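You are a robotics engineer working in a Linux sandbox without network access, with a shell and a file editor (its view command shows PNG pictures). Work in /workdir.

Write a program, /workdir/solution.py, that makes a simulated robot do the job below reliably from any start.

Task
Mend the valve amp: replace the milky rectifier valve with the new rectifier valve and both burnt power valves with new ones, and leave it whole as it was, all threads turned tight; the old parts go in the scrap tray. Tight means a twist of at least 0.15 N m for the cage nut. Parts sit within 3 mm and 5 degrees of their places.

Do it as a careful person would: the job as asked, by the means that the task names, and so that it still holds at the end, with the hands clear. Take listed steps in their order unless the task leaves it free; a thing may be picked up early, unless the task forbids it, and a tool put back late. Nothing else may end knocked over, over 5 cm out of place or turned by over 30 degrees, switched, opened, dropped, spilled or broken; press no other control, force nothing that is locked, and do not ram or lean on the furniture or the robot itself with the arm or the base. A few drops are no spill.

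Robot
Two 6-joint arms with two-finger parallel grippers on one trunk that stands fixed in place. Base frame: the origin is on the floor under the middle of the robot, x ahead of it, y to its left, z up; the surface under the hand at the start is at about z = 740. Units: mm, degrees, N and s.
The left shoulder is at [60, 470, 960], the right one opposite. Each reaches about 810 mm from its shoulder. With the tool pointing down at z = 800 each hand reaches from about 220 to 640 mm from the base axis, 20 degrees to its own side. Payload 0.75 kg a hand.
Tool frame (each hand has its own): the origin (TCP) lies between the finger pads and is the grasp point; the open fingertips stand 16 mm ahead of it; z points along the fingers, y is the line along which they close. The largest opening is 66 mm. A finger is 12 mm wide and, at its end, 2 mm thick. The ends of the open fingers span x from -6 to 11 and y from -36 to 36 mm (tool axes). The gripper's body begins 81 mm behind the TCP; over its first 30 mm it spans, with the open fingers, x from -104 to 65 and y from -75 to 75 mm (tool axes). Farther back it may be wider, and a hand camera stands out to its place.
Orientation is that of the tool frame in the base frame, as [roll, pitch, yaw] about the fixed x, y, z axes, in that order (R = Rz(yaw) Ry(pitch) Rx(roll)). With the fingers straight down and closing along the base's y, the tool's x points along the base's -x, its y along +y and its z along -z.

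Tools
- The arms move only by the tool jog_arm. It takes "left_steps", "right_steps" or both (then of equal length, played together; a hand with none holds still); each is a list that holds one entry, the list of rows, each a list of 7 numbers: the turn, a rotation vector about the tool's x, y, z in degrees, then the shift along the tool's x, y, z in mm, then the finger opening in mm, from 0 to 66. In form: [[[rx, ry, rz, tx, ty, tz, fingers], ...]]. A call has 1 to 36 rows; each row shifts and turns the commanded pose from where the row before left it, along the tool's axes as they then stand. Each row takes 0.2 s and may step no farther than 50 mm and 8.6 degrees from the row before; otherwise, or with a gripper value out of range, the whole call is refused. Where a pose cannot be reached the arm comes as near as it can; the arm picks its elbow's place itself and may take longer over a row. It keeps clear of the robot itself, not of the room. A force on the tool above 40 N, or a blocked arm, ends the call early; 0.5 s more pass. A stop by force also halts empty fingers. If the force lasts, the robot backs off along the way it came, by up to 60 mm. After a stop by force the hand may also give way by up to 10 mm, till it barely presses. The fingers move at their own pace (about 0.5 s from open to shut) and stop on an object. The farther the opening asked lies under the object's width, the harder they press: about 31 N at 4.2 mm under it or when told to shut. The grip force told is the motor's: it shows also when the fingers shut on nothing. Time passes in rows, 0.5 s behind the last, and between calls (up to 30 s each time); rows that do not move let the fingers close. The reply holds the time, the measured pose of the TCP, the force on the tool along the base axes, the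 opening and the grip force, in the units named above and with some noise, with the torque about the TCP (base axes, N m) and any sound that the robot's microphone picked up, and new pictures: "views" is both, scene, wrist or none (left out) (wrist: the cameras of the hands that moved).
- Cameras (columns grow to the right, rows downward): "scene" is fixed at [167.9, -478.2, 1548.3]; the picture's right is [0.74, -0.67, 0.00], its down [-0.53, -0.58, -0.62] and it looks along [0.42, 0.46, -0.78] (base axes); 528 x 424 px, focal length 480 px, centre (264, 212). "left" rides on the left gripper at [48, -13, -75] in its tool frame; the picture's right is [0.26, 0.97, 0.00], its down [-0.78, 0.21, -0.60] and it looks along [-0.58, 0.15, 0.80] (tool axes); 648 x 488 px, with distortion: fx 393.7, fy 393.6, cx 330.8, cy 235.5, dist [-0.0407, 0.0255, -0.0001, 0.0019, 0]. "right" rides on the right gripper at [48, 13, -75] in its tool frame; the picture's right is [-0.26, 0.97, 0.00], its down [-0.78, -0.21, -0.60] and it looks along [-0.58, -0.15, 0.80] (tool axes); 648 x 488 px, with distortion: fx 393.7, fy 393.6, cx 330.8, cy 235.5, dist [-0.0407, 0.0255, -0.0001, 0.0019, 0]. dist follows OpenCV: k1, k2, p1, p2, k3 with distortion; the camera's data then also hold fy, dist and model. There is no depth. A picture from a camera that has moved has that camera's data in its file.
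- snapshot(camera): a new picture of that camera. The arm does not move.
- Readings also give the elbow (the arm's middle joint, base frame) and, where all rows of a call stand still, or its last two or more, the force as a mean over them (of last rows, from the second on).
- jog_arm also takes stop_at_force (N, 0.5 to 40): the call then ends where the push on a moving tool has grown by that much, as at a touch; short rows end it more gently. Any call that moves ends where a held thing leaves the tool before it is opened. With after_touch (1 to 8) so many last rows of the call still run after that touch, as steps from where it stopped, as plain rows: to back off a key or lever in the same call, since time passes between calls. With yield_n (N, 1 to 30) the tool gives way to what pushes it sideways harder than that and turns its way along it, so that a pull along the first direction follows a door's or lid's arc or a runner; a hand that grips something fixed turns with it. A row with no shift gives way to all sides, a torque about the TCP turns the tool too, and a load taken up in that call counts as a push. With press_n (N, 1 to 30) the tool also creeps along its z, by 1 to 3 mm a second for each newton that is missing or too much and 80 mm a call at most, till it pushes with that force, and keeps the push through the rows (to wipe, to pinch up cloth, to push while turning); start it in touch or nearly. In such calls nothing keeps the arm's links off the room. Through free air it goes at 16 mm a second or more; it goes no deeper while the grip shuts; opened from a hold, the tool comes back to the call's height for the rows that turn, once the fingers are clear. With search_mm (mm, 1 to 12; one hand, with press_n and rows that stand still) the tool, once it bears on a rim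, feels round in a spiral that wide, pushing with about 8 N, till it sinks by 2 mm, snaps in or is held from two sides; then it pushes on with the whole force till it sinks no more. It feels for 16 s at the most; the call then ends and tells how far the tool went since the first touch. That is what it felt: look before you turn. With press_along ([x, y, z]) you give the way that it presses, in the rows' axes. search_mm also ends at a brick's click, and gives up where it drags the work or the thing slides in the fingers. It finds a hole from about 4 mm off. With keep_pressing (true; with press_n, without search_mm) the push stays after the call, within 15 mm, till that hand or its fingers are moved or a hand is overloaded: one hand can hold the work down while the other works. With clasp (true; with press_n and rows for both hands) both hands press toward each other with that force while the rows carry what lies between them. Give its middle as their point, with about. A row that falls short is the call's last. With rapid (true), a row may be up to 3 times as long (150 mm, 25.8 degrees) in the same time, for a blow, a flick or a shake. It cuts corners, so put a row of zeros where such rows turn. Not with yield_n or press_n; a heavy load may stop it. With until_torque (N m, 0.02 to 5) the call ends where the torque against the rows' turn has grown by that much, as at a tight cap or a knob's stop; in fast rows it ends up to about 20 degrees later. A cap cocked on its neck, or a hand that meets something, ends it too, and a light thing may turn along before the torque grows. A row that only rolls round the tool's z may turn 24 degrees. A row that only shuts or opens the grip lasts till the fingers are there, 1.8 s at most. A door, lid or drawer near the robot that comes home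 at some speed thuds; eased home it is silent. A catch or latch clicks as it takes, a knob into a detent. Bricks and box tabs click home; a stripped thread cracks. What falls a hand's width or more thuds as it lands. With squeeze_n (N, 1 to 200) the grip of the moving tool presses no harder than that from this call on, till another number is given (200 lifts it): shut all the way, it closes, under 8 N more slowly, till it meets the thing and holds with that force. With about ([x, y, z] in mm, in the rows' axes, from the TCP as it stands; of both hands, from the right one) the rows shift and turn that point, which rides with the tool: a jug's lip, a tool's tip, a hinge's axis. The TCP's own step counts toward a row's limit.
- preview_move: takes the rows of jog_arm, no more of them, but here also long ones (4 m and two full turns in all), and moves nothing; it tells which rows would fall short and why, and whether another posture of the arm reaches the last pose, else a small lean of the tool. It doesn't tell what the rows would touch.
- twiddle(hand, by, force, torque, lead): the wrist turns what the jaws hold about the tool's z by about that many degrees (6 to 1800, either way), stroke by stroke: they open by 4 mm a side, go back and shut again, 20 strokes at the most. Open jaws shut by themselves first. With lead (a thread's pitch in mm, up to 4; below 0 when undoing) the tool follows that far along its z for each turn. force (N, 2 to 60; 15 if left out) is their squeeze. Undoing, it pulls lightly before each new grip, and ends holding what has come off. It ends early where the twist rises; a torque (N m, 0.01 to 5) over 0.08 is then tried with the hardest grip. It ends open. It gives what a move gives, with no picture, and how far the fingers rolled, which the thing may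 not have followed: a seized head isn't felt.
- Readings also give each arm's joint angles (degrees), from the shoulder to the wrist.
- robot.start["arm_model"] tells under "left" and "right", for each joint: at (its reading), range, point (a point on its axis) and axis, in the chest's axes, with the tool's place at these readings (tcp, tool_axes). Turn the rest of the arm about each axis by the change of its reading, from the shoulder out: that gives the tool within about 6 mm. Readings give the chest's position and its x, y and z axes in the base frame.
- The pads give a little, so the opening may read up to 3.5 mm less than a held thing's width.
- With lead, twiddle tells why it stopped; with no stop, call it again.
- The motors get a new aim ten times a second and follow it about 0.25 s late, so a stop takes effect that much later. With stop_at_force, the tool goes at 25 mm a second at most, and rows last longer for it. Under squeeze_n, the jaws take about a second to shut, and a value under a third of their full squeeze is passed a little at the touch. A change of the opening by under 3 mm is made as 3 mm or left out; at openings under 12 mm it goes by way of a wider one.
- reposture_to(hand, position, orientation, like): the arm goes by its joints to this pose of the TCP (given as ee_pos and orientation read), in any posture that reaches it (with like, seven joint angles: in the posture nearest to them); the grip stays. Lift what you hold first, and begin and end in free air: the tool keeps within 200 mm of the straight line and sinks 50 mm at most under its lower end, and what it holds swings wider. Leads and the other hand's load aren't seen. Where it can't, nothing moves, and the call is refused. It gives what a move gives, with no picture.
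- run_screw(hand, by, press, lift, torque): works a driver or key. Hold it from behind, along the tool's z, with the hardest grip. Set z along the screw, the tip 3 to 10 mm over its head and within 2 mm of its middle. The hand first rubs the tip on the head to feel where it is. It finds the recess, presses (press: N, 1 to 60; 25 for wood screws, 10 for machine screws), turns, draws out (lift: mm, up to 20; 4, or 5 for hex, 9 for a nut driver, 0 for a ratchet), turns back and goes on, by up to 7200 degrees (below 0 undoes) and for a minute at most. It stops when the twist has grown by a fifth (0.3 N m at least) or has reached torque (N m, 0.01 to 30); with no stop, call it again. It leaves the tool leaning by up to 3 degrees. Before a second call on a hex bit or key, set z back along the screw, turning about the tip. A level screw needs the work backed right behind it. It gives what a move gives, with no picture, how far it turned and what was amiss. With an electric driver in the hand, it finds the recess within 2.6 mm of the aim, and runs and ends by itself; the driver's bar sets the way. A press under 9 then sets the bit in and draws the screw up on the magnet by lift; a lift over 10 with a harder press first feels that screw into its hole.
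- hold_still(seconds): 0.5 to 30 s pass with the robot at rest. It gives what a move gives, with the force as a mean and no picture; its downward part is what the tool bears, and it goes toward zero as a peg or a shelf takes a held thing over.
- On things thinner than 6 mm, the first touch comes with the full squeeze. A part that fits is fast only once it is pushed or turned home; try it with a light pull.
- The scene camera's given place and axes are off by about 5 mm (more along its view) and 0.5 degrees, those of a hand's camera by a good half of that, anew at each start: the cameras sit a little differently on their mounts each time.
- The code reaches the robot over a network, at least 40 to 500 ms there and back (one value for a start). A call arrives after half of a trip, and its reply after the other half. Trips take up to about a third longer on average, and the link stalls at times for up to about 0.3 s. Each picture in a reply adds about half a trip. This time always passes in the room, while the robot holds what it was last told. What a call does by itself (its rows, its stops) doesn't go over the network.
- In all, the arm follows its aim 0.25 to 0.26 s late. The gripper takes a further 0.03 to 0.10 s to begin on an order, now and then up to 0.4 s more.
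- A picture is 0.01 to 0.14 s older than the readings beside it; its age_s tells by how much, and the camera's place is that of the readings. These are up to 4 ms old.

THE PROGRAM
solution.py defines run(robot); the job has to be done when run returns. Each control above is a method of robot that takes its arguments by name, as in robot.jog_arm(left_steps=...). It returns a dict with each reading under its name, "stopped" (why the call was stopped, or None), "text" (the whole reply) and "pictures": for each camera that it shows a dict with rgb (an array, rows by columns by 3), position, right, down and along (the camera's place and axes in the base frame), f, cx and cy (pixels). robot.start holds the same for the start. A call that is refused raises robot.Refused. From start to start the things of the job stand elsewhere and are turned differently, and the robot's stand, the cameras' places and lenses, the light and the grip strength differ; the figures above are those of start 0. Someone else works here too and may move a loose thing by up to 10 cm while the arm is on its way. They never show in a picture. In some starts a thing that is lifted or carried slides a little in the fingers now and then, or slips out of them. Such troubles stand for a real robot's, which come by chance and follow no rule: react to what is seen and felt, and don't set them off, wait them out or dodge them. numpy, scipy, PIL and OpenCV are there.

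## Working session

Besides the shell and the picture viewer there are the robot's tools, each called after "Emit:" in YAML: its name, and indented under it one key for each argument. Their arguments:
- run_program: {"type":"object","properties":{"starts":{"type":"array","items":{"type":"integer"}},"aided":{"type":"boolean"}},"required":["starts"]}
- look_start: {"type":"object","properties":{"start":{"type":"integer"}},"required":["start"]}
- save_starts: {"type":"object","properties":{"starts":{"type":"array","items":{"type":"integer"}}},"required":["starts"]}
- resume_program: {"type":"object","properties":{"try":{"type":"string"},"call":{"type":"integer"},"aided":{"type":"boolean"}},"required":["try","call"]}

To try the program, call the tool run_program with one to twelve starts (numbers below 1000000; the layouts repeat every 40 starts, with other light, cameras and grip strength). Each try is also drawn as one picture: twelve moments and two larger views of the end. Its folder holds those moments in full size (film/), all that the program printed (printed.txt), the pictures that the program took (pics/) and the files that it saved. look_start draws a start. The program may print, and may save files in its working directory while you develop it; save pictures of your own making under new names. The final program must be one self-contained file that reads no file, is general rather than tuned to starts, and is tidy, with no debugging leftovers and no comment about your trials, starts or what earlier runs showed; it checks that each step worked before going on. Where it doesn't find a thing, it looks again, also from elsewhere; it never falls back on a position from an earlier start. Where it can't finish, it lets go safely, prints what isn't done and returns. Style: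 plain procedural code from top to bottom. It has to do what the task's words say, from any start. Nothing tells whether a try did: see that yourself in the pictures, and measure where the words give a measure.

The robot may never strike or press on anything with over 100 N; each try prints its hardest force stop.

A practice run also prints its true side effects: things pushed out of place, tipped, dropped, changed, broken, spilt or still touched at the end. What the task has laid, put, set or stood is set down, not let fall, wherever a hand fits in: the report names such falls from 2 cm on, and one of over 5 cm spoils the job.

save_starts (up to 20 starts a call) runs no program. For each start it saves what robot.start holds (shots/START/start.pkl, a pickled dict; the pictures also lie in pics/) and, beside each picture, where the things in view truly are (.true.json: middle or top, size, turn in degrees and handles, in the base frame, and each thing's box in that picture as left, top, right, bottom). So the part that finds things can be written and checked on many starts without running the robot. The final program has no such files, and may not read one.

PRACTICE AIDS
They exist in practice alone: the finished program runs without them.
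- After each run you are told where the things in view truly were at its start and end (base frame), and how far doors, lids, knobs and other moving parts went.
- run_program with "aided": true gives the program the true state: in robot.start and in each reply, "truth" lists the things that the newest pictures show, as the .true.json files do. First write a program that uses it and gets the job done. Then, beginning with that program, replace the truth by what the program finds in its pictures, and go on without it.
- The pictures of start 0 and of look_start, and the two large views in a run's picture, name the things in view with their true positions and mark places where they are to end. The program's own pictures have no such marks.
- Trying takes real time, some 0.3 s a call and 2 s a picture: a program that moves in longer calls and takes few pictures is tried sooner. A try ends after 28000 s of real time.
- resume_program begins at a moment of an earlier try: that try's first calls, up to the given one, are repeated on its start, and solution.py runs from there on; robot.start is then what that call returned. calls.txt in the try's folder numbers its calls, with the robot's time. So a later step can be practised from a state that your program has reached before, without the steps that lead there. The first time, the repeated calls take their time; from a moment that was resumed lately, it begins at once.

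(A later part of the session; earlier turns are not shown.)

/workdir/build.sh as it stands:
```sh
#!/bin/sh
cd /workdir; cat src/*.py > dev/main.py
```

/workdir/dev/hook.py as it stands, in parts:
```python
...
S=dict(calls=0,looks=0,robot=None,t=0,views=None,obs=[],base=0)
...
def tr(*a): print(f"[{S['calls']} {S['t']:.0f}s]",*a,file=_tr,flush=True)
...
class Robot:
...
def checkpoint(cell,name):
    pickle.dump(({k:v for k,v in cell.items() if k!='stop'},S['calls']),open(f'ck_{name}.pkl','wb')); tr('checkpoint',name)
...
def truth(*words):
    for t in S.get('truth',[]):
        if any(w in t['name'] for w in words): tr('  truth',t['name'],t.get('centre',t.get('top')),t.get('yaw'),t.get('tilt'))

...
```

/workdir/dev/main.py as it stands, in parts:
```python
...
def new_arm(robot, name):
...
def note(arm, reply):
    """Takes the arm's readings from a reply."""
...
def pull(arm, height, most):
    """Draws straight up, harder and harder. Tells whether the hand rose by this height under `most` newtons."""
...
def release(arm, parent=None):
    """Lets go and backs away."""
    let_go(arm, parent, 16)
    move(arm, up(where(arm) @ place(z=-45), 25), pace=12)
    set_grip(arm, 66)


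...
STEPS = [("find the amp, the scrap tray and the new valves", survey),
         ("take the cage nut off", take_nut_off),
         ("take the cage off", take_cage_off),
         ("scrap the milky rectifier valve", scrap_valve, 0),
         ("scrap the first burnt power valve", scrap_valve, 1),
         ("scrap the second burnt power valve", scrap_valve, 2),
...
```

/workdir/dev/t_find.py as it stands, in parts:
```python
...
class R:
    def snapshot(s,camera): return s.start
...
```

```bash
cd /workdir; ./build.sh; ls runs | tail -30
```

```text
013_start0
014_start0
015_start0
016_start0
017_start0
018_start0
019_start0
020_start2
020_start3
021_start3
022_start3
023_start3
024_start3
025_start3
026_start3
027_start15
027_start20
027_start27
027_start3
027_start31
027_start4
028_start12
028_start21
028_start5
028_start6
029_start6
030_start6
031_start6
032_start12
033_start12
```

Emit:
resume_program:
  try: "028_start12"
  call: 301
  aided: true

```text
start 12: the program ran to its end; ended at 969 s after 98 calls; force stops 0; side effects: none; picture: runs/034_start12/film.png
truly, at the start (base frame, mm): valve cage middle [501.0, -50.0, 854.0], turned -90.0 degrees; new rectifier valve middle [527.0, -285.0, 789.0], turned -105.0 degrees; new power valve middle [465.0, -268.0, 785.0], turned -105.0 degrees; new power valve middle [404.0, -251.0, 785.0], turned -105.0 degrees; cage nut middle [501.0, -174.0, 806.0], turned -90.0 degrees; milky rectifier valve middle [501.0, 7.0, 841.0], turned -90.0 degrees; burnt power valve middle [501.0, -50.0, 837.0], turned -90.0 degrees; burnt power valve middle [501.0, -107.0, 837.0], turned -90.0 degrees; scrap tray top [537.0, 230.0, 744.0], turned -90.0 degrees; valve holder middle [465.0, -268.0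, 748.0], turned -105.0 degrees; valve amplifier middle [540.0, -50.0, 800.0], turned -90.0 degrees; tailpiece spacer middle [472.0, -385.0, 746.0], turned -90.0 degrees; thumb nut middle [527.0, -385.0, 748.0], turned -90.0 degrees
truly, at the end (base frame, mm): valve cage middle [502.0, -50.0, 854.0], turned -90.0 degrees; new rectifier valve middle [502.0, 8.0, 841.0], turned -91.0 degrees; new power valve middle [502.0, -49.0, 837.0], turned -90.0 degrees; new power valve middle [502.0, -106.0, 837.0], turned -92.0 degrees; cage nut middle [502.0, -173.0, 806.0], turned -87.0 degrees; milky rectifier valve middle [538.0, 267.0, 761.0], turned 80.0 degrees; burnt power valve middle [536.0, 227.0, 759.0], turned 81.0 degrees; burnt power valve middle [538.0, 187.0, 759.0], turned 87.0 degrees; scrap tray top [537.0, 227.0, 744.0], turned -89.0 degrees; valve holder middle [477.0, -262.0, 748.0], turned -104.0 degrees; tailpiece spacer middle [472.0, -385.0, 746.0], turned -90.0 degrees; thumbwheel middle [472.0, -440.0, 746.0], turned -90.0 degrees; thumb nut middle [527.0, -385.0, 748.0], turned -90.0 degrees; power plug middle [310.0, 515.0, 746.0], turned 80.0 degrees; scrap tray middle [537.0, 227.0, 755.0], turned -89.0 degrees; thumbwheel middle [472.0, -495.0, 746.0], turned -90.0 degrees
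```

```bash
cd /workdir && cat runs/034_start12/printed.txt; cut -c1-230 runs/034_start12/trace.txt | tail -90
```

```text
[325 737s] set_grip<let_go r 4  [ 500.8 -176.1  826. ] F [ 0.4  0.5 -0.5] Tz -0.03 gap 38.3  
[326 740s] move<release r 11  [ 501.1 -186.9  892.6] F [ 2.1  0.1 -0.6] Tz 0.0 gap 38.3  
[327 741s] set_grip<release r 4  [ 501.  -187.1  892.7] F [ 1.4  1.1 -0.5] Tz -0.05 gap 65.9  
[328 741s] LOOK is_home ok amp 0.80/290 r[-1.1 -0.2 -0.1 -0.   0.2  0.2] nut 0.87/51 d[-0.5  0.3 -0.6  0.1 -0.   0. ] 1.4s
[328 741s] HOME nut True [-0.5  0.3 -0.6  0.1 -0.   0. ]
[329 744s] travel<approach r 9  [ 500.  -194.3  891.4] F [ 0.4  0.1 -0.1] Tz -0.04 gap 65.9  
[330 744s] LOOK sight ok amp 0.79/304 r[-1.1 -0.1  0.4 -0.1  0.   0. ] nut 0.87/50 d[-0.1  0.1 -0.  -0.  -0.   0. ] 1.4s
[331 747s] move<approach r 7  [ 500.1 -185.1  861.2] F [-0.5 -0.7  0. ] Tz -0.01 gap 65.9  
[332 747s] LOOK sight ok amp 0.77/254 r[-0.8 -0.4  0.9 -0.1 -0.1  0.1] nut 0.84/61 d[ 0.  -0.  -0.2 -0.   0.   0. ] 1.3s
[333 749s] set_grip<approach r 4  [ 500.5 -184.9  861.6] F [-2.9 -1.3 -0.7] Tz -0.03 gap 40.0  
[334 751s] move<approach r 9  [ 501.7 -174.8  826.9] F [3.3 1.2 0.5] Tz 0.01 gap 40.0  
[335 753s] move<twirl r 6  [ 499.6 -175.9  825.5] F [-1.2 -0.7 -1.1] Tz 0.0 gap 40.0  
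[336 755s] move<twirl r 6  [ 501.9 -174.4  827.1] F [ 0.   1.1 -0.6] Tz -0.02 gap 40.0  
[337 757s] move<twirl r 6  [ 501.3 -175.8  824.9] F [-0.2  0.2  0.2] Tz 0.0 gap 40.0  
[338 759s] twirl r 6  [ 499.4 -176.6  825.2] F [-2.4 -1.7  1.6] Tz -0.03 gap 23.8  
[339 768s] twirl r 25 {'until_torque': 0.2} [ 501.1 -176.4  825.6] F [-1.2 -0.6 -1.1] Tz 0.0 gap 33.2  
[340 770s] twirl r 5  [ 499.7 -177.   825.4] F [-2.2 -1.5  1.5] Tz -0.03 gap 23.2  
[341 778s] twirl r 25 {'until_torque': 0.2} [ 501.  -176.8  826.2] F [ 0.1 -0.2  0.3] Tz 0.08 gap 32.9  
[342 780s] twirl r 5  [ 499.8 -177.   825.6] F [-1.7 -1.5  1.5] Tz -0.05 gap 23.2  
[343 788s] twirl r 25 {'until_torque': 0.2} [ 501.  -177.1  826. ] F [-1.8 -1.3 -0.1] Tz 0.05 gap 33.2  
[344 789s] twirl r 4  [ 501.1 -176.3  826.4] F [ 0.   0.1 -0.2] Tz 0.02 gap 33.2  
[344 789s] TWIRL (1, 3, 0.2) False z 4.1
[345 789s] LOOK tighten_nut ok amp 0.70/133 r[-0.5 -0.2  0.2 -0.2  0.  -0. ] nut 0.59/79 d[0.  0.  0.1 0.  0.  0. ] 1.2s
[345 789s]   truth cage nut [500.0, -174.0, 811.0] -139.0 0
[346 792s] move<twirl r 6  [ 501.6 -174.6  826.6] F [0.1 1.  0.2] Tz 0.0 gap 33.2  
[347 794s] twirl r 6  [ 499.6 -176.6  826. ] F [-3.1 -2.1  0.4] Tz -0.03 gap 23.0  
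[348 802s] twirl r 25 {'until_torque': 0.2} [ 501.6 -176.   825.7] F [-1.2 -0.9 -0.7] Tz 0.02 gap 32.9  
[349 804s] twirl r 5  [ 500.2 -177.1  824.5] F [-1.8 -1.9  2.1] Tz -0.05 gap 22.4  
[350 812s] twirl r 25 {'until_torque': 0.2} [ 501.5 -176.   825.7] F [-0.3 -0.4  0.2] Tz 0.04 gap 33.2  
[351 814s] twirl r 5  [ 499.7 -176.9  825. ] F [-2.  -1.3  1.6] Tz -0.01 gap 23.2  
[352 822s] twirl r 25 {'until_torque': 0.2} [ 501.9 -176.7  826.3] F [-0.4 -0.8  0.2] Tz -0.01 gap 32.9  
[353 823s] twirl r 4  [ 501.6 -175.6  826.1] F [ 0.1 -0.2  0.2] Tz 0.0 gap 32.9  
[353 823s] TWIRL (1, 3, 0.2) False z 3.0
[354 823s] LOOK tighten_nut ok amp 0.67/132 r[-1.  -0.  -0.1 -0.2  0.1  0.1] nut 0.70/79 d[0.  0.  0.3 0.  0.  0. ] 1.2s
[354 823s]   truth cage nut [501.0, -174.0, 810.0] 175.0 0
[355 826s] move<twirl r 6  [ 500.8 -176.2  823.7] F [-0.7 -0.8 -0.2] Tz -0.01 gap 32.9  
[356 828s] twirl r 6  [ 499.9 -176.7  823.9] F [-4.2 -2.7  0.5] Tz -0.06 gap 23.2  
[357 836s] twirl r 25 {'until_torque': 0.2} [ 501.6 -175.6  824.8] F [ 0.1 -0.2 -0.2] Tz 0.04 gap 33.2  
[358 838s] twirl r 5  [ 499.8 -176.5  824.1] F [-3.2 -2.3  2.7] Tz -0.02 gap 23.5  
[359 846s] twirl r 25 {'until_torque': 0.2} [ 502.4 -175.9  824.9] F [-0.8 -0.9  0.2] Tz 0.04 gap 32.9  
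[360 848s] twirl r 5  [ 499.8 -176.1  824.5] F [-2.1 -2.2  3.2] Tz -0.06 gap 23.2  
[361 856s] twirl r 25 {'until_torque': 0.2} [ 501.8 -176.   825.5] F [-1.9 -1.2  0.3] Tz 0.01 gap 32.7  
[362 858s] twirl r 4  [ 501.4 -175.1  825.9] F [-1.5 -0.6  0.2] Tz -0.02 gap 32.7  
[362 858s] TWIRL (1, 3, 0.2) False z 2.2
[363 858s] LOOK tighten_nut ok amp 0.68/130 r[-0.9  0.3  0.5 -0.2  0.3  0.1] nut 0.63/79 d[0.  0.  0.2 0.  0.  0. ] 1.7s
[363 858s]   truth cage nut [501.0, -174.0, 808.0] 131.0 0
[364 860s] move<twirl r 6  [ 501.9 -175.3  821.6] F [ 3.1  1.3 -0.1] Tz 0.01 gap 32.7  
[365 863s] twirl r 6  [ 500.2 -175.7  821.4] F [-2.2 -1.1  0.5] Tz -0.02 gap 23.2  
[366 871s] twirl r 25 {'until_torque': 0.2} [ 501.3 -176.8  822.5] F [-2.1 -1.4 -0.8] Tz 0.02 gap 33.2  
[367 873s] twirl r 5  [ 500.7 -176.7  822.3] F [-2.3 -1.6  2.1] Tz -0.02 gap 23.2  
[368 881s] twirl r 25 {'until_torque': 0.2} [ 502.3 -175.5  822.8] F [1.9 1.  0.1] Tz 0.06 gap 32.9  
[369 883s] twirl r 5  [ 500.6 -176.1  822.4] F [-1.7 -1.4  1.6] Tz -0.02 gap 23.2  
[370 891s] twirl r 25 {'until_torque': 0.2} [ 502.4 -176.9  822.9] F [-1.8 -1.2  0. ] Tz 0.01 gap 32.9  
[371 892s] twirl r 4  [ 501.8 -175.7  823.2] F [1.1 0.3 0.1] Tz -0.02 gap 32.9  
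[371 892s] TWIRL (1, 3, 0.2) False z 1.3
[372 892s] LOOK tighten_nut ok amp 0.66/130 r[-1.3  0.2  0.3 -0.   0.4  0.1] nut 0.57/80 d[0.  0.  0.3 0.  0.  0. ] 1.7s
[372 892s]   truth cage nut [501.0, -173.0, 807.0] 87.0 0
[373 895s] move<twirl r 6  [ 502.5 -175.4  822.6] F [-0.9 -0.2  0.1] Tz -0.02 gap 32.9  
[374 897s] twirl r 6  [ 500.9 -176.7  821.9] F [-1.8 -0.9 -0. ] Tz -0.02 gap 22.7  
[375 905s] twirl r 25 {'until_torque': 0.2} [ 502.4 -177.6  822.1] F [-0.9 -0.7 -0.1] Tz 0.02 gap 32.7  
[376 908s] twirl r 5  [ 501.4 -177.3  822.2] F [-2.4 -1.4  1.6] Tz -0.04 gap 23.2  
[377 916s] twirl r 25 {'until_torque': 0.2} [ 502.  -176.7  822.3] F [-1.1 -0.7  0.2] Tz 0.05 gap 32.9  
[378 918s] twirl r 5  [ 501.6 -177.6  821.7] F [-2.3 -1.8  2.2] Tz -0.03 gap 23.5  
[379 926s] twirl r 25 {'until_torque': 0.2} [ 502.6 -177.   822.6] F [-1.3 -1.2 -0. ] Tz -0.03 gap 32.9  
[380 927s] twirl r 4  [ 501.9 -176.7  822.5] F [-1.1 -0.7 -0.4] Tz 0.04 gap 32.9  
[380 927s] TWIRL (1, 3, 0.2) False z 0.5
[381 927s] LOOK tighten_nut ok amp 0.66/135 r[-0.8 -0.3  0.4 -0.1  0.4  0.1] nut 0.56/79 d[0.  0.  0.2 0.  0.  0. ] 1.7s
[381 927s]   truth cage nut [502.0, -173.0, 806.0] 40.0 0
[382 930s] move<twirl r 6  [ 501.2 -176.1  820.6] F [-2.1 -1.9 -0.1] Tz -0.03 gap 32.9  
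[383 932s] twirl r 6  [ 501.  -176.6  820.6] F [-3.  -1.6  0.9] Tz -0.02 gap 23.5  
[384 939s] twirl r 25 {'until_torque': 0.2} [ 502.2 -178.5  820.4] F [-2.7 -0.2  0.9] Tz -0.32 gap 21.9 stopped in row 24 (right hand): the torque grew by the amount asked; the commanded pose is now the measured one {'stopped in r
[385 941s] set_grip<twirl r 4  [ 502.3 -179.8  820.4] F [ 1.7  1.5 -0.6] Tz 0.02 gap 32.7  
[385 941s] TWIRL (1, 3, 0.2) True z 0.7
[386 943s] move<twirl r 7  [ 502.9 -178.3  821. ] F [2.2 1.2 0.2] Tz 0.0 gap 32.7  
[387 944s] move<twirl r 6  [ 501.6 -176.9  820.3] F [ 0.9  0.2 -0.3] Tz 0.0 gap 32.7  
[388 947s] twirl r 6  [ 501.1 -176.8  820.4] F [1.  0.3 0.5] Tz -0.03 gap 22.4  
[389 948s] twirl r 25 {'until_torque': 0.2} [ 501.5 -177.2  820.6] F [-0.9 -1.   0.8] Tz -0.1 gap 22.4 stopped in row 2 (right hand): the torque grew by the amount asked; the commanded pose is now the measured one {'stopped in row
[390 950s] set_grip<twirl r 4  [ 501.5 -177.4  820.6] F [ 2.2  0.9 -0.6] Tz 0.01 gap 33.2  
[390 950s] TWIRL (1, 1, 0.2) True z 0.7
[391 952s] move<twirl r 9  [ 502.8 -176.3  821.6] F [ 3.1  1.2 -0.5] Tz -0.03 gap 33.2  
[392 954s] twirl r 6  [ 500.7 -176.2  821.3] F [0.  0.1 1.1] Tz -0.09 gap 22.7  
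[393 955s] twirl r 25 {'until_torque': 0.2} [ 501.6 -176.9  821.6] F [-0.8 -1.2 -0.1] Tz 0.03 gap 22.7 stopped in row 3 (right hand): the torque grew by the amount asked; the commanded pose is now the measured one {'stopped in row
[394 957s] set_grip<twirl r 4  [ 501.6 -176.8  821.7] F [ 0.9  0.6 -0.9] Tz -0.01 gap 32.4  
[394 957s] TWIRL (1, 1, 0.2) True z 0.7
[395 957s] LOOK tighten_nut ok amp 0.54/128 r[-0.2  0.  -1.4  0.8 -0.5 -0.1] nut 0.63/78 d[0.  0.  0.5 0.  0.  0. ] 1.8s
[395 957s]   truth cage nut [502.0, -173.0, 806.0] -87.0 0
[396 959s] set_grip<let_go r 4  [ 500.7 -176.7  822. ] F [-1.9 -1.2 -0.6] Tz -0.02 gap 48.6  
[397 962s] move<release r 11  [ 497.9 -188.4  889.8] F [-1.2 -0.3 -0.4] Tz -0.04 gap 48.6  
[398 964s] set_grip<release r 4  [ 497.9 -188.1  890.8] F [-2.6 -1.4 -1. ] Tz -0.04 gap 65.6  
[399 969s] travel<park r 24  [ 318.7 -312.6 1020.6] F [1.7 0.1 1.3] Tz 0.02 gap 65.6  
```

View /workdir/runs/034_start12/film.png

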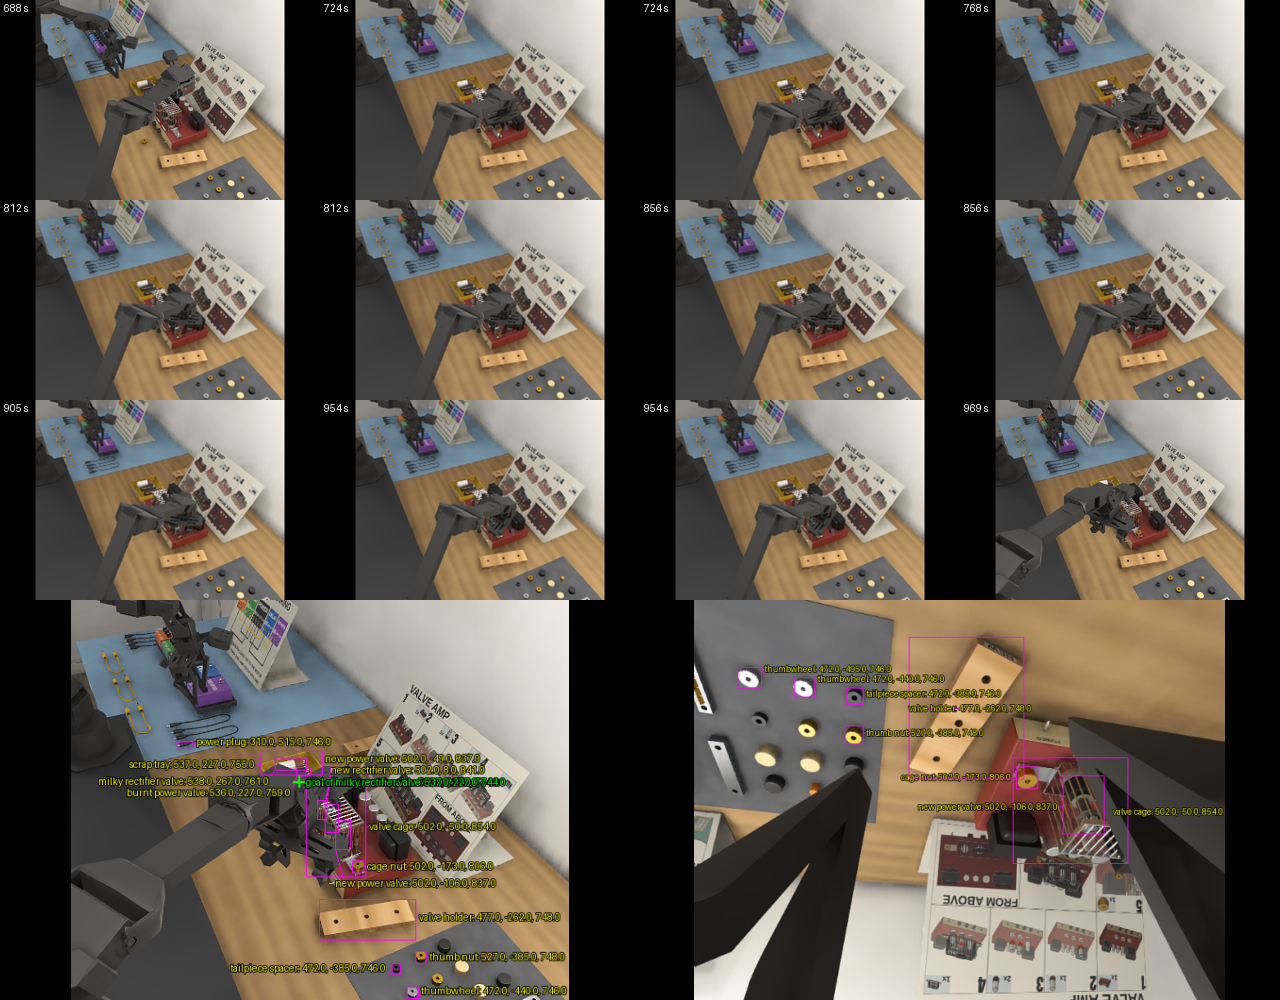

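```bash
cd /workdir
cat > src/g_run.py <<'E'


# ---------------------------------------------------------------- the job as a whole

def recover(cell):
    """After trouble: frees the hands from the work, and notes a load that is gone."""
    for arm in cell["left"], cell["right"]:
        note(arm, arm["robot"].hold_still(seconds=0.5))
        if arm["load"] is not None and arm["gap"] > 5:
            pull(arm, 20, 12)
        elif arm["gap"] < 60:
            release(arm)


def attempt(robot, cell, step, *arguments):
    """Does a step, beginning it anew after trouble. Tells whether it worked."""
    for count in range(4):
        try:
            if count:
                recover(cell)
            step(cell, *arguments)
            return True
        except (Trouble, robot.Refused) as trouble:
            print(f"Trouble: {trouble}.")
    return False


def run(robot):
    cell = dict(left=new_arm(robot, "left"), right=new_arm(robot, "right"))
    cell["things"] = [cell["left"]["hand"], cell["right"]["hand"]]
    for number, (_, *step) in enumerate(STEPS):
        if not attempt(robot, cell, *step):
            print("Not done:", "; ".join(text for text, *_ in STEPS[number:]) + ".")
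            break
    else:
        print("The amp is mended.")
    for name in "left", "right":
        attempt(robot, cell, park, cell[name])
E
./build.sh
cat >> dev/hook.py <<'E'

_attempt=m.attempt
def attempt(robot,cell,step,*a):
    ok=_attempt(robot,cell,step,*a)
    for k,s in enumerate(m.STEPS):
        if s[1] is step and tuple(s[2:])==a and ok: checkpoint(cell,f's{k}')
    return ok
m.attempt=attempt
_recover=m.recover
def recover(cell):
    S['trouble']=S.get('trouble',0)+1
    checkpoint(cell,f"t{S['calls']}")
    r=S['robot'].snapshot(camera='scene'); tr('RECOVER'); truth('valve','cage','tray')
    return _recover(cell)
m.recover=recover
m.print=say
E
cat > solution.py <<'E'
import sys; sys.path.insert(0,'/workdir/dev')
import hook
import main as m
def run(robot):
    m.run(hook.Robot(robot))
E
cp solution.py dev/sol_full.py; python3 -c "import solution" && rm -f trace.txt
```

```text
(no output)
```

Emit:
run_program:
  starts: [1,5,7,8,9,10,11,21]
  aided: true

```text
start 1: the program ran to its end; ended at 1068 s after 433 calls; force stops 0; side effects: none; picture: runs/035_start1/film.png
truly, at the start (base frame, mm): valve cage middle [501.0, -50.0, 854.0], turned -90.0 degrees; new rectifier valve middle [526.0, -300.0, 789.0], turned -92.0 degrees; new power valve middle [462.0, -297.0, 785.0], turned -92.0 degrees; new power valve middle [398.0, -295.0, 785.0], turned -92.0 degrees; cage nut middle [501.0, -174.0, 806.0], turned -90.0 degrees; milky rectifier valve middle [501.0, 7.0, 841.0], turned -90.0 degrees; burnt power valve middle [501.0, -50.0, 837.0], turned -90.0 degrees; burnt power valve middle [501.0, -107.0, 837.0], turned -90.0 degrees; scrap tray top [537.0, 230.0, 744.0], turned -90.0 degrees; valve holder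 middle [462.0, -297.0, 748.0], turned -92.0 degrees; tailpiece spacer middle [472.0, -385.0, 746.0], turned -90.0 degrees; valve amplifier middle [540.0, -50.0, 800.0], turned -90.0 degrees; thumb nut middle [527.0, -385.0, 748.0], turned -90.0 degrees; thumbwheel middle [472.0, -440.0, 746.0], turned -90.0 degrees; tone knob middle [582.0, -385.0, 750.0], turned -90.0 degrees; thumbwheel middle [472.0, -495.0, 746.0], turned -90.0 degrees
truly, at the end (base frame, mm): valve cage middle [500.0, -50.0, 854.0], turned -90.0 degrees; new rectifier valve middle [501.0, 7.0, 841.0], turned -90.0 degrees; new power valve middle [500.0, -50.0, 837.0], turned -91.0 degrees; new power valve middle [500.0, -107.0, 837.0], turned -90.0 degrees; cage nut middle [500.0, -174.0, 806.0], turned 108.0 degrees; milky rectifier valve middle [537.0, 271.0, 761.0], turned 84.0 degrees; burnt power valve middle [537.0, 232.0, 759.0], turned 80.0 degrees; burnt power valve middle [537.0, 192.0, 759.0], turned 87.0 degrees; scrap tray top [537.0, 229.0, 744.0], turned -90.0 degrees; valve holder middle [473.0, -295.0, 748.0], turned -92.0 degrees; tailpiece spacer middle [472.0, -385.0, 746.0], turned -90.0 degrees; scrap tray middle [537.0, 229.0, 755.0], turned -90.0 degrees; thumbwheel middle [472.0, -440.0, 746.0], turned -90.0 degrees; power plug middle [310.0, 515.0, 746.0], turned 80.0 degrees; thumb nut middle [527.0, -385.0, 748.0], turned -90.0 degrees; thumbwheel middle [472.0, -495.0, 746.0], turned -90.0 degrees
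[431] The amp is mended.

start 5: the program ran to its end; ended at 1127 s after 438 calls; force stops 0; side effects: none; picture: runs/035_start5/film.png
truly, at the start (base frame, mm): valve cage middle [501.0, -50.0, 854.0], turned -90.0 degrees; new rectifier valve middle [579.0, -283.0, 789.0], turned -82.0 degrees; new power valve middle [515.0, -292.0, 785.0], turned -82.0 degrees; new power valve middle [452.0, -301.0, 785.0], turned -82.0 degrees; cage nut middle [501.0, -174.0, 806.0], turned -90.0 degrees; milky rectifier valve middle [501.0, 7.0, 841.0], turned -90.0 degrees; burnt power valve middle [501.0, -50.0, 837.0], turned -90.0 degrees; burnt power valve middle [501.0, -107.0, 837.0], turned -90.0 degrees; scrap tray top [537.0, 230.0, 744.0], turned -90.0 degrees; valve holder middle [515.0, -292.0, 748.0], turned -82.0 degrees; valve amplifier middle [540.0, -50.0, 800.0], turned -90.0 degrees; scrap tray middle [537.0, 230.0, 755.0], turned -90.0 degrees; tailpiece spacer middle [472.0, -385.0, 746.0], turned -90.0 degrees
truly, at the end (base frame, mm): valve cage middle [501.0, -49.0, 854.0], turned -90.0 degrees; new rectifier valve middle [501.0, 7.0, 841.0], turned -91.0 degrees; new power valve middle [500.0, -50.0, 837.0], turned -91.0 degrees; new power valve middle [500.0, -107.0, 837.0], turned -91.0 degrees; cage nut middle [499.0, -174.0, 806.0], turned 17.0 degrees; milky rectifier valve middle [536.0, 271.0, 761.0], turned 77.0 degrees; burnt power valve middle [536.0, 232.0, 759.0], turned 85.0 degrees; burnt power valve middle [536.0, 192.0, 759.0], turned 87.0 degrees; scrap tray top [537.0, 230.0, 744.0], turned -90.0 degrees; tailpiece spacer middle [472.0, -385.0, 746.0], turned -90.0 degrees; thumbwheel middle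 [472.0, -440.0, 746.0], turned -90.0 degrees; valve holder middle [529.0, -288.0, 748.0], turned -83.0 degrees; thumb nut middle [527.0, -385.0, 748.0], turned -90.0 degrees; power plug middle [310.0, 515.0, 746.0], turned 80.0 degrees; scrap tray middle [537.0, 230.0, 755.0], turned -90.0 degrees; thumbwheel middle [472.0, -495.0, 746.0], turned -90.0 degrees
[436] The amp is mended.

start 7: the program ran to its end; ended at 303 s after 106 calls; force stops 0; side effects: none; picture: runs/035_start7/film.png
truly, at the start (base frame, mm): valve cage middle [501.0, -50.0, 854.0], turned -90.0 degrees; new rectifier valve middle [538.0, -300.0, 789.0], turned -92.0 degrees; new power valve middle [474.0, -297.0, 785.0], turned -92.0 degrees; new power valve middle [410.0, -295.0, 785.0], turned -92.0 degrees; cage nut middle [501.0, -174.0, 806.0], turned -90.0 degrees; milky rectifier valve middle [501.0, 7.0, 841.0], turned -90.0 degrees; burnt power valve middle [501.0, -50.0, 837.0], turned -90.0 degrees; burnt power valve middle [501.0, -107.0, 837.0], turned -90.0 degrees; scrap tray top [537.0, 230.0, 744.0], turned -90.0 degrees; valve holder middle [474.0, -297.0, 748.0], turned -92.0 degrees; tailpiece spacer middle [472.0, -385.0, 746.0], turned -90.0 degrees; valve amplifier middle [540.0, -50.0, 800.0], turned -90.0 degrees; thumb nut middle [527.0, -385.0, 748.0], turned -90.0 degrees; thumbwheel middle [472.0, -440.0, 746.0], turned -90.0 degrees; thumb nut middle [527.0, -440.0, 748.0], turned -90.0 degrees; tone knob middle [582.0, -385.0, 750.0], turned -90.0 degrees
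truly, at the end (base frame, mm): valve cage middle [500.0, -50.0, 854.0], turned -90.0 degrees; new rectifier valve middle [538.0, -300.0, 789.0], turned -92.0 degrees; new power valve middle [474.0, -297.0, 785.0], turned -92.0 degrees; new power valve middle [410.0, -295.0, 785.0], turned -92.0 degrees; cage nut middle [526.0, -162.0, 805.0], turned 126.0 degrees; milky rectifier valve middle [501.0, 7.0, 841.0], turned -90.0 degrees; burnt power valve middle [500.0, -50.0, 837.0], turned -90.0 degrees; burnt power valve middle [500.0, -107.0, 837.0], turned -90.0 degrees; scrap tray top [537.0, 230.0, 744.0], turned -90.0 degrees; valve holder middle [474.0, -297.0, 748.0], turned -92.0 degrees; tailpiece spacer middle [472.0, -385.0, 746.0], turned -90.0 degrees; scrap tray middle [537.0, 230.0, 755.0], turned -90.0 degrees; thumbwheel middle [472.0, -440.0, 746.0], turned -90.0 degrees; thumb nut middle [527.0, -385.0, 748.0], turned -90.0 degrees; power lead middle [409.0, 535.0, 743.0]; thumbwheel middle [472.0, -495.0, 746.0], turned -90.0 degrees
[89] Trouble: the right arm was stopped: stopped in row 5 (right hand): the held thing left the tool; the commanded pose is now the measured one.
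[95] Trouble: the cage can't be reached.
[98] Trouble: the cage can't be reached.
[101] Trouble: the cage can't be reached.
[104] Trouble: the cage can't be reached.
[104] Not done: take the cage off; scrap the milky rectifier valve; scrap the first burnt power valve; scrap the second burnt power valve; fit the new rectifier valve; fit the first new power valve; fit the second new power valve; put the cage back; put the cage nut back; turn the cage nut tight.

start 8: the program ran to its end; ended at 1050 s after 430 calls; force stops 0; side effects: none; picture: runs/035_start8/film.png
truly, at the start (base frame, mm): valve cage middle [501.0, -50.0, 854.0], turned -90.0 degrees; new rectifier valve middle [590.0, -254.0, 789.0], turned -90.0 degrees; new power valve middle [526.0, -254.0, 785.0], turned -90.0 degrees; new power valve middle [462.0, -254.0, 785.0], turned -90.0 degrees; cage nut middle [501.0, -174.0, 806.0], turned -90.0 degrees; milky rectifier valve middle [501.0, 7.0, 841.0], turned -90.0 degrees; burnt power valve middle [501.0, -50.0, 837.0], turned -90.0 degrees; burnt power valve middle [501.0, -107.0, 837.0], turned -90.0 degrees; scrap tray top [537.0, 230.0, 744.0], turned -90.0 degrees; valve amplifier middle [540.0, -50.0, 800.0], turned -90.0 degrees; scrap tray middle [537.0, 230.0, 755.0], turned -90.0 degrees
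truly, at the end (base frame, mm): valve cage middle [502.0, -49.0, 854.0], turned -90.0 degrees; new rectifier valve middle [501.0, 8.0, 841.0], turned -91.0 degrees; new power valve middle [501.0, -49.0, 837.0], turned -91.0 degrees; new power valve middle [501.0, -106.0, 837.0], turned -90.0 degrees; cage nut middle [501.0, -173.0, 806.0], turned -55.0 degrees; milky rectifier valve middle [539.0, 272.0, 761.0], turned 78.0 degrees; burnt power valve middle [534.0, 232.0, 759.0], turned 84.0 degrees; burnt power valve middle [538.0, 190.0, 759.0], turned 87.0 degrees; scrap tray top [537.0, 229.0, 744.0], turned -90.0 degrees; tailpiece spacer middle [472.0, -385.0, 746.0], turned -90.0 degrees; thumbwheel middle [472.0, -440.0, 746.0], turned -90.0 degrees; thumb nut middle [527.0, -385.0, 748.0], turned -90.0 degrees; scrap tray middle [537.0, 229.0, 755.0], turned -90.0 degrees; valve holder middle [534.0, -250.0, 748.0], turned -89.0 degrees; power plug middle [310.0, 515.0, 746.0], turned 80.0 degrees; thumbwheel middle [472.0, -495.0, 746.0], turned -90.0 degrees
[428] The amp is mended.

start 9: the program ran to its end; ended at 1057 s after 431 calls; force stops 0; side effects: none; picture: runs/035_start9/film.png
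truly, at the start (base frame, mm): valve cage middle [501.0, -50.0, 854.0], turned -90.0 degrees; new rectifier valve middle [513.0, -296.0, 789.0], turned -100.0 degrees; new power valve middle [450.0, -285.0, 785.0], turned -100.0 degrees; new power valve middle [387.0, -274.0, 785.0], turned -100.0 degrees; cage nut middle [501.0, -174.0, 806.0], turned -90.0 degrees; milky rectifier valve middle [501.0, 7.0, 841.0], turned -90.0 degrees; burnt power valve middle [501.0, -50.0, 837.0], turned -90.0 degrees; burnt power valve middle [501.0, -107.0, 837.0], turned -90.0 degrees; scrap tray top [537.0, 230.0, 744.0], turned -90.0 degrees; valve holder middle [450.0, -285.0, 748.0], turned -100.0 degrees; valve amplifier middle [540.0, -50.0, 800.0], turned -90.0 degrees; scrap tray middle [537.0, 230.0, 755.0], turned -90.0 degrees; thumb nut middle [527.0, -385.0, 748.0], turned -90.0 degrees
truly, at the end (base frame, mm): valve cage middle [501.0, -50.0, 854.0], turned -90.0 degrees; new rectifier valve middle [501.0, 7.0, 841.0], turned -90.0 degrees; new power valve middle [501.0, -50.0, 837.0], turned -91.0 degrees; new power valve middle [501.0, -107.0, 837.0], turned -91.0 degrees; cage nut middle [501.0, -174.0, 806.0], turned 47.0 degrees; milky rectifier valve middle [534.0, 271.0, 761.0], turned 76.0 degrees; burnt power valve middle [536.0, 230.0, 759.0], turned 82.0 degrees; burnt power valve middle [535.0, 189.0, 759.0], turned 87.0 degrees; scrap tray top [537.0, 228.0, 744.0], turned -89.0 degrees; valve holder middle [461.0, -281.0, 748.0], turned -99.0 degrees; tailpiece spacer middle [472.0, -385.0, 746.0], turned -90.0 degrees; thumbwheel middle [472.0, -440.0, 746.0], turned -90.0 degrees; thumb nut middle [527.0, -385.0, 748.0], turned -90.0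 degrees; scrap tray middle [537.0, 228.0, 755.0], turned -89.0 degrees; thumbwheel middle [472.0, -495.0, 746.0], turned -90.0 degrees; thumb nut middle [527.0, -440.0, 748.0], turned -90.0 degrees
[429] The amp is mended.

start 10: the program ran to its end; ended at 1270 s after 473 calls; force stops 0; side effects: none; picture: runs/035_start10/film.png
truly, at the start (base frame, mm): valve cage middle [501.0, -50.0, 854.0], turned -90.0 degrees; new rectifier valve middle [549.0, -261.0, 789.0], turned -69.0 degrees; new power valve middle [490.0, -285.0, 785.0], turned -69.0 degrees; new power valve middle [430.0, -308.0, 785.0], turned -69.0 degrees; cage nut middle [501.0, -174.0, 806.0], turned -90.0 degrees; milky rectifier valve middle [501.0, 7.0, 841.0], turned -90.0 degrees; burnt power valve middle [501.0, -50.0, 837.0], turned -90.0 degrees; burnt power valve middle [501.0, -107.0, 837.0], turned -90.0 degrees; scrap tray top [537.0, 230.0, 744.0], turned -90.0 degrees; valve holder middle [490.0, -285.0, 748.0], turned -69.0 degrees; tailpiece spacer middle [472.0, -385.0, 746.0], turned -90.0 degrees; thumb nut middle [527.0, -385.0, 748.0], turned -90.0 degrees; thumbwheel middle [472.0, -440.0, 746.0], turned -90.0 degrees; tone knob middle [582.0, -385.0, 750.0], turned -90.0 degrees; valve amplifier middle [540.0, -50.0, 800.0], turned -90.0 degrees; thumbwheel middle [472.0, -495.0, 746.0], turned -90.0 degrees
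truly, at the end (base frame, mm): valve cage middle [500.0, -50.0, 854.0], turned -90.0 degrees; new rectifier valve middle [500.0, 8.0, 841.0], turned -90.0 degrees; new power valve middle [500.0, -49.0, 837.0], turned -91.0 degrees; new power valve middle [499.0, -106.0, 837.0], turned -95.0 degrees; cage nut middle [499.0, -173.0, 806.0], turned -23.0 degrees; milky rectifier valve middle [542.0, 269.0, 761.0], turned 82.0 degrees; burnt power valve middle [535.0, 232.0, 759.0], turned 87.0 degrees; burnt power valve middle [538.0, 190.0, 759.0], turned 87.0 degrees; scrap tray top [537.0, 230.0, 744.0], turned -90.0 degrees; tailpiece spacer middle [472.0, -385.0, 746.0], turned -90.0 degrees; valve holder middle [499.0, -279.0, 748.0], turned -68.0 degrees; power plug middle [310.0, 515.0, 746.0], turned 80.0 degrees; thumbwheel middle [472.0, -440.0, 746.0], turned -90.0 degrees; scrap tray middle [537.0, 230.0, 755.0], turned -90.0 degrees; thumb nut middle [527.0, -385.0, 748.0], turned -90.0 degrees; power plug middle [310.0, 555.0, 746.0], turned -60.0 degrees
[471] The amp is mended.

start 11: the program ran to its end; ended at 1106 s after 424 calls; force stops 0; side effects: none; picture: runs/035_start11/film.png
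truly, at the start (base frame, mm): valve cage middle [501.0, -50.0, 854.0], turned -90.0 degrees; new rectifier valve middle [487.0, -291.0, 789.0], turned -100.0 degrees; new power valve middle [424.0, -280.0, 785.0], turned -100.0 degrees; new power valve middle [361.0, -270.0, 785.0], turned -100.0 degrees; cage nut middle [501.0, -174.0, 806.0], turned -90.0 degrees; milky rectifier valve middle [501.0, 7.0, 841.0], turned -90.0 degrees; burnt power valve middle [501.0, -50.0, 837.0], turned -90.0 degrees; burnt power valve middle [501.0, -107.0, 837.0], turned -90.0 degrees; scrap tray top [537.0, 230.0, 744.0], turned -90.0 degrees; valve holder middle [424.0, -280.0, 748.0], turned -100.0 degrees; valve amplifier middle [540.0, -50.0, 800.0], turned -90.0 degrees
truly, at the end (base frame, mm): valve cage middle [502.0, -50.0, 854.0], turned -90.0 degrees; new rectifier valve middle [502.0, 7.0, 841.0], turned -90.0 degrees; new power valve middle [502.0, -50.0, 837.0], turned -93.0 degrees; new power valve middle [502.0, -107.0, 837.0], turned -91.0 degrees; cage nut middle [502.0, -174.0, 806.0], turned 91.0 degrees; milky rectifier valve middle [535.0, 268.0, 761.0], turned 87.0 degrees; burnt power valve middle [534.0, 229.0, 759.0], turned 83.0 degrees; burnt power valve middle [535.0, 190.0, 759.0], turned 88.0 degrees; scrap tray top [537.0, 229.0, 744.0], turned -90.0 degrees; valve holder middle [437.0, -278.0, 748.0], turned -101.0 degrees; tailpiece spacer middle [472.0, -385.0, 746.0], turned -90.0 degrees; thumbwheel middle [472.0, -440.0, 746.0], turned -90.0 degrees; thumb nut middle [527.0, -385.0, 748.0], turned -90.0 degrees; scrap tray middle [537.0, 229.0, 755.0], turned -90.0 degrees; thumb nut middle [527.0, -440.0, 748.0], turned -90.0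 degrees; thumbwheel middle [472.0, -495.0, 746.0], turned -90.0 degrees
[422] The amp is mended.

start 21: the program ran to its end; ended at 1221 s after 500 calls; force stops 0; side effects: none; picture: runs/035_start21/film.png
truly, at the start (base frame, mm): valve cage middle [501.0, -50.0, 854.0], turned -90.0 degrees; new rectifier valve middle [609.0, -313.0, 789.0], turned -96.0 degrees; new power valve middle [545.0, -307.0, 785.0], turned -96.0 degrees; new power valve middle [481.0, -301.0, 785.0], turned -96.0 degrees; cage nut middle [501.0, -174.0, 806.0], turned -90.0 degrees; milky rectifier valve middle [501.0, 7.0, 841.0], turned -90.0 degrees; burnt power valve middle [501.0, -50.0, 837.0], turned -90.0 degrees; burnt power valve middle [501.0, -107.0, 837.0], turned -90.0 degrees; scrap tray top [537.0, 230.0, 744.0], turned -90.0 degrees; power plug middle [310.0, 630.0, 746.0], turned -60.0 degrees; power lead middle [409.0, 610.0, 743.0]; power lead middle [409.0, 535.0, 743.0]; pedalboard middle [455.0, 930.0, 782.0], turned -90.0 degrees
truly, at the end (base frame, mm): valve cage middle [501.0, -50.0, 854.0], turned -90.0 degrees; new rectifier valve middle [501.0, 7.0, 841.0], turned -91.0 degrees; new power valve middle [501.0, -50.0, 837.0], turned -91.0 degrees; new power valve middle [502.0, -107.0, 837.0], turned -91.0 degrees; cage nut middle [502.0, -174.0, 806.0], turned 143.0 degrees; milky rectifier valve middle [536.0, 271.0, 761.0], turned 84.0 degrees; burnt power valve middle [537.0, 231.0, 759.0], turned 81.0 degrees; burnt power valve middle [536.0, 192.0, 759.0], turned 87.0 degrees; scrap tray top [537.0, 229.0, 744.0], turned -90.0 degrees; tailpiece spacer middle [472.0, -385.0, 746.0], turned -90.0 degrees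; thumbwheel middle [472.0, -440.0, 746.0], turned -90.0 degrees; thumb nut middle [527.0, -385.0, 748.0], turned -90.0 degrees; scrap tray middle [537.0, 229.0, 755.0], turned -90.0 degrees; valve holder middle [558.0, -305.0, 748.0], turned -95.0 degrees; thumb nut middle [527.0, -440.0, 748.0], turned -90.0 degrees; thumbwheel middle [472.0, -495.0, 746.0], turned -90.0 degrees
[339] Trouble: the cage isn't down on the amp.
[395] look failed in sight
[498] The amp is mended.
```

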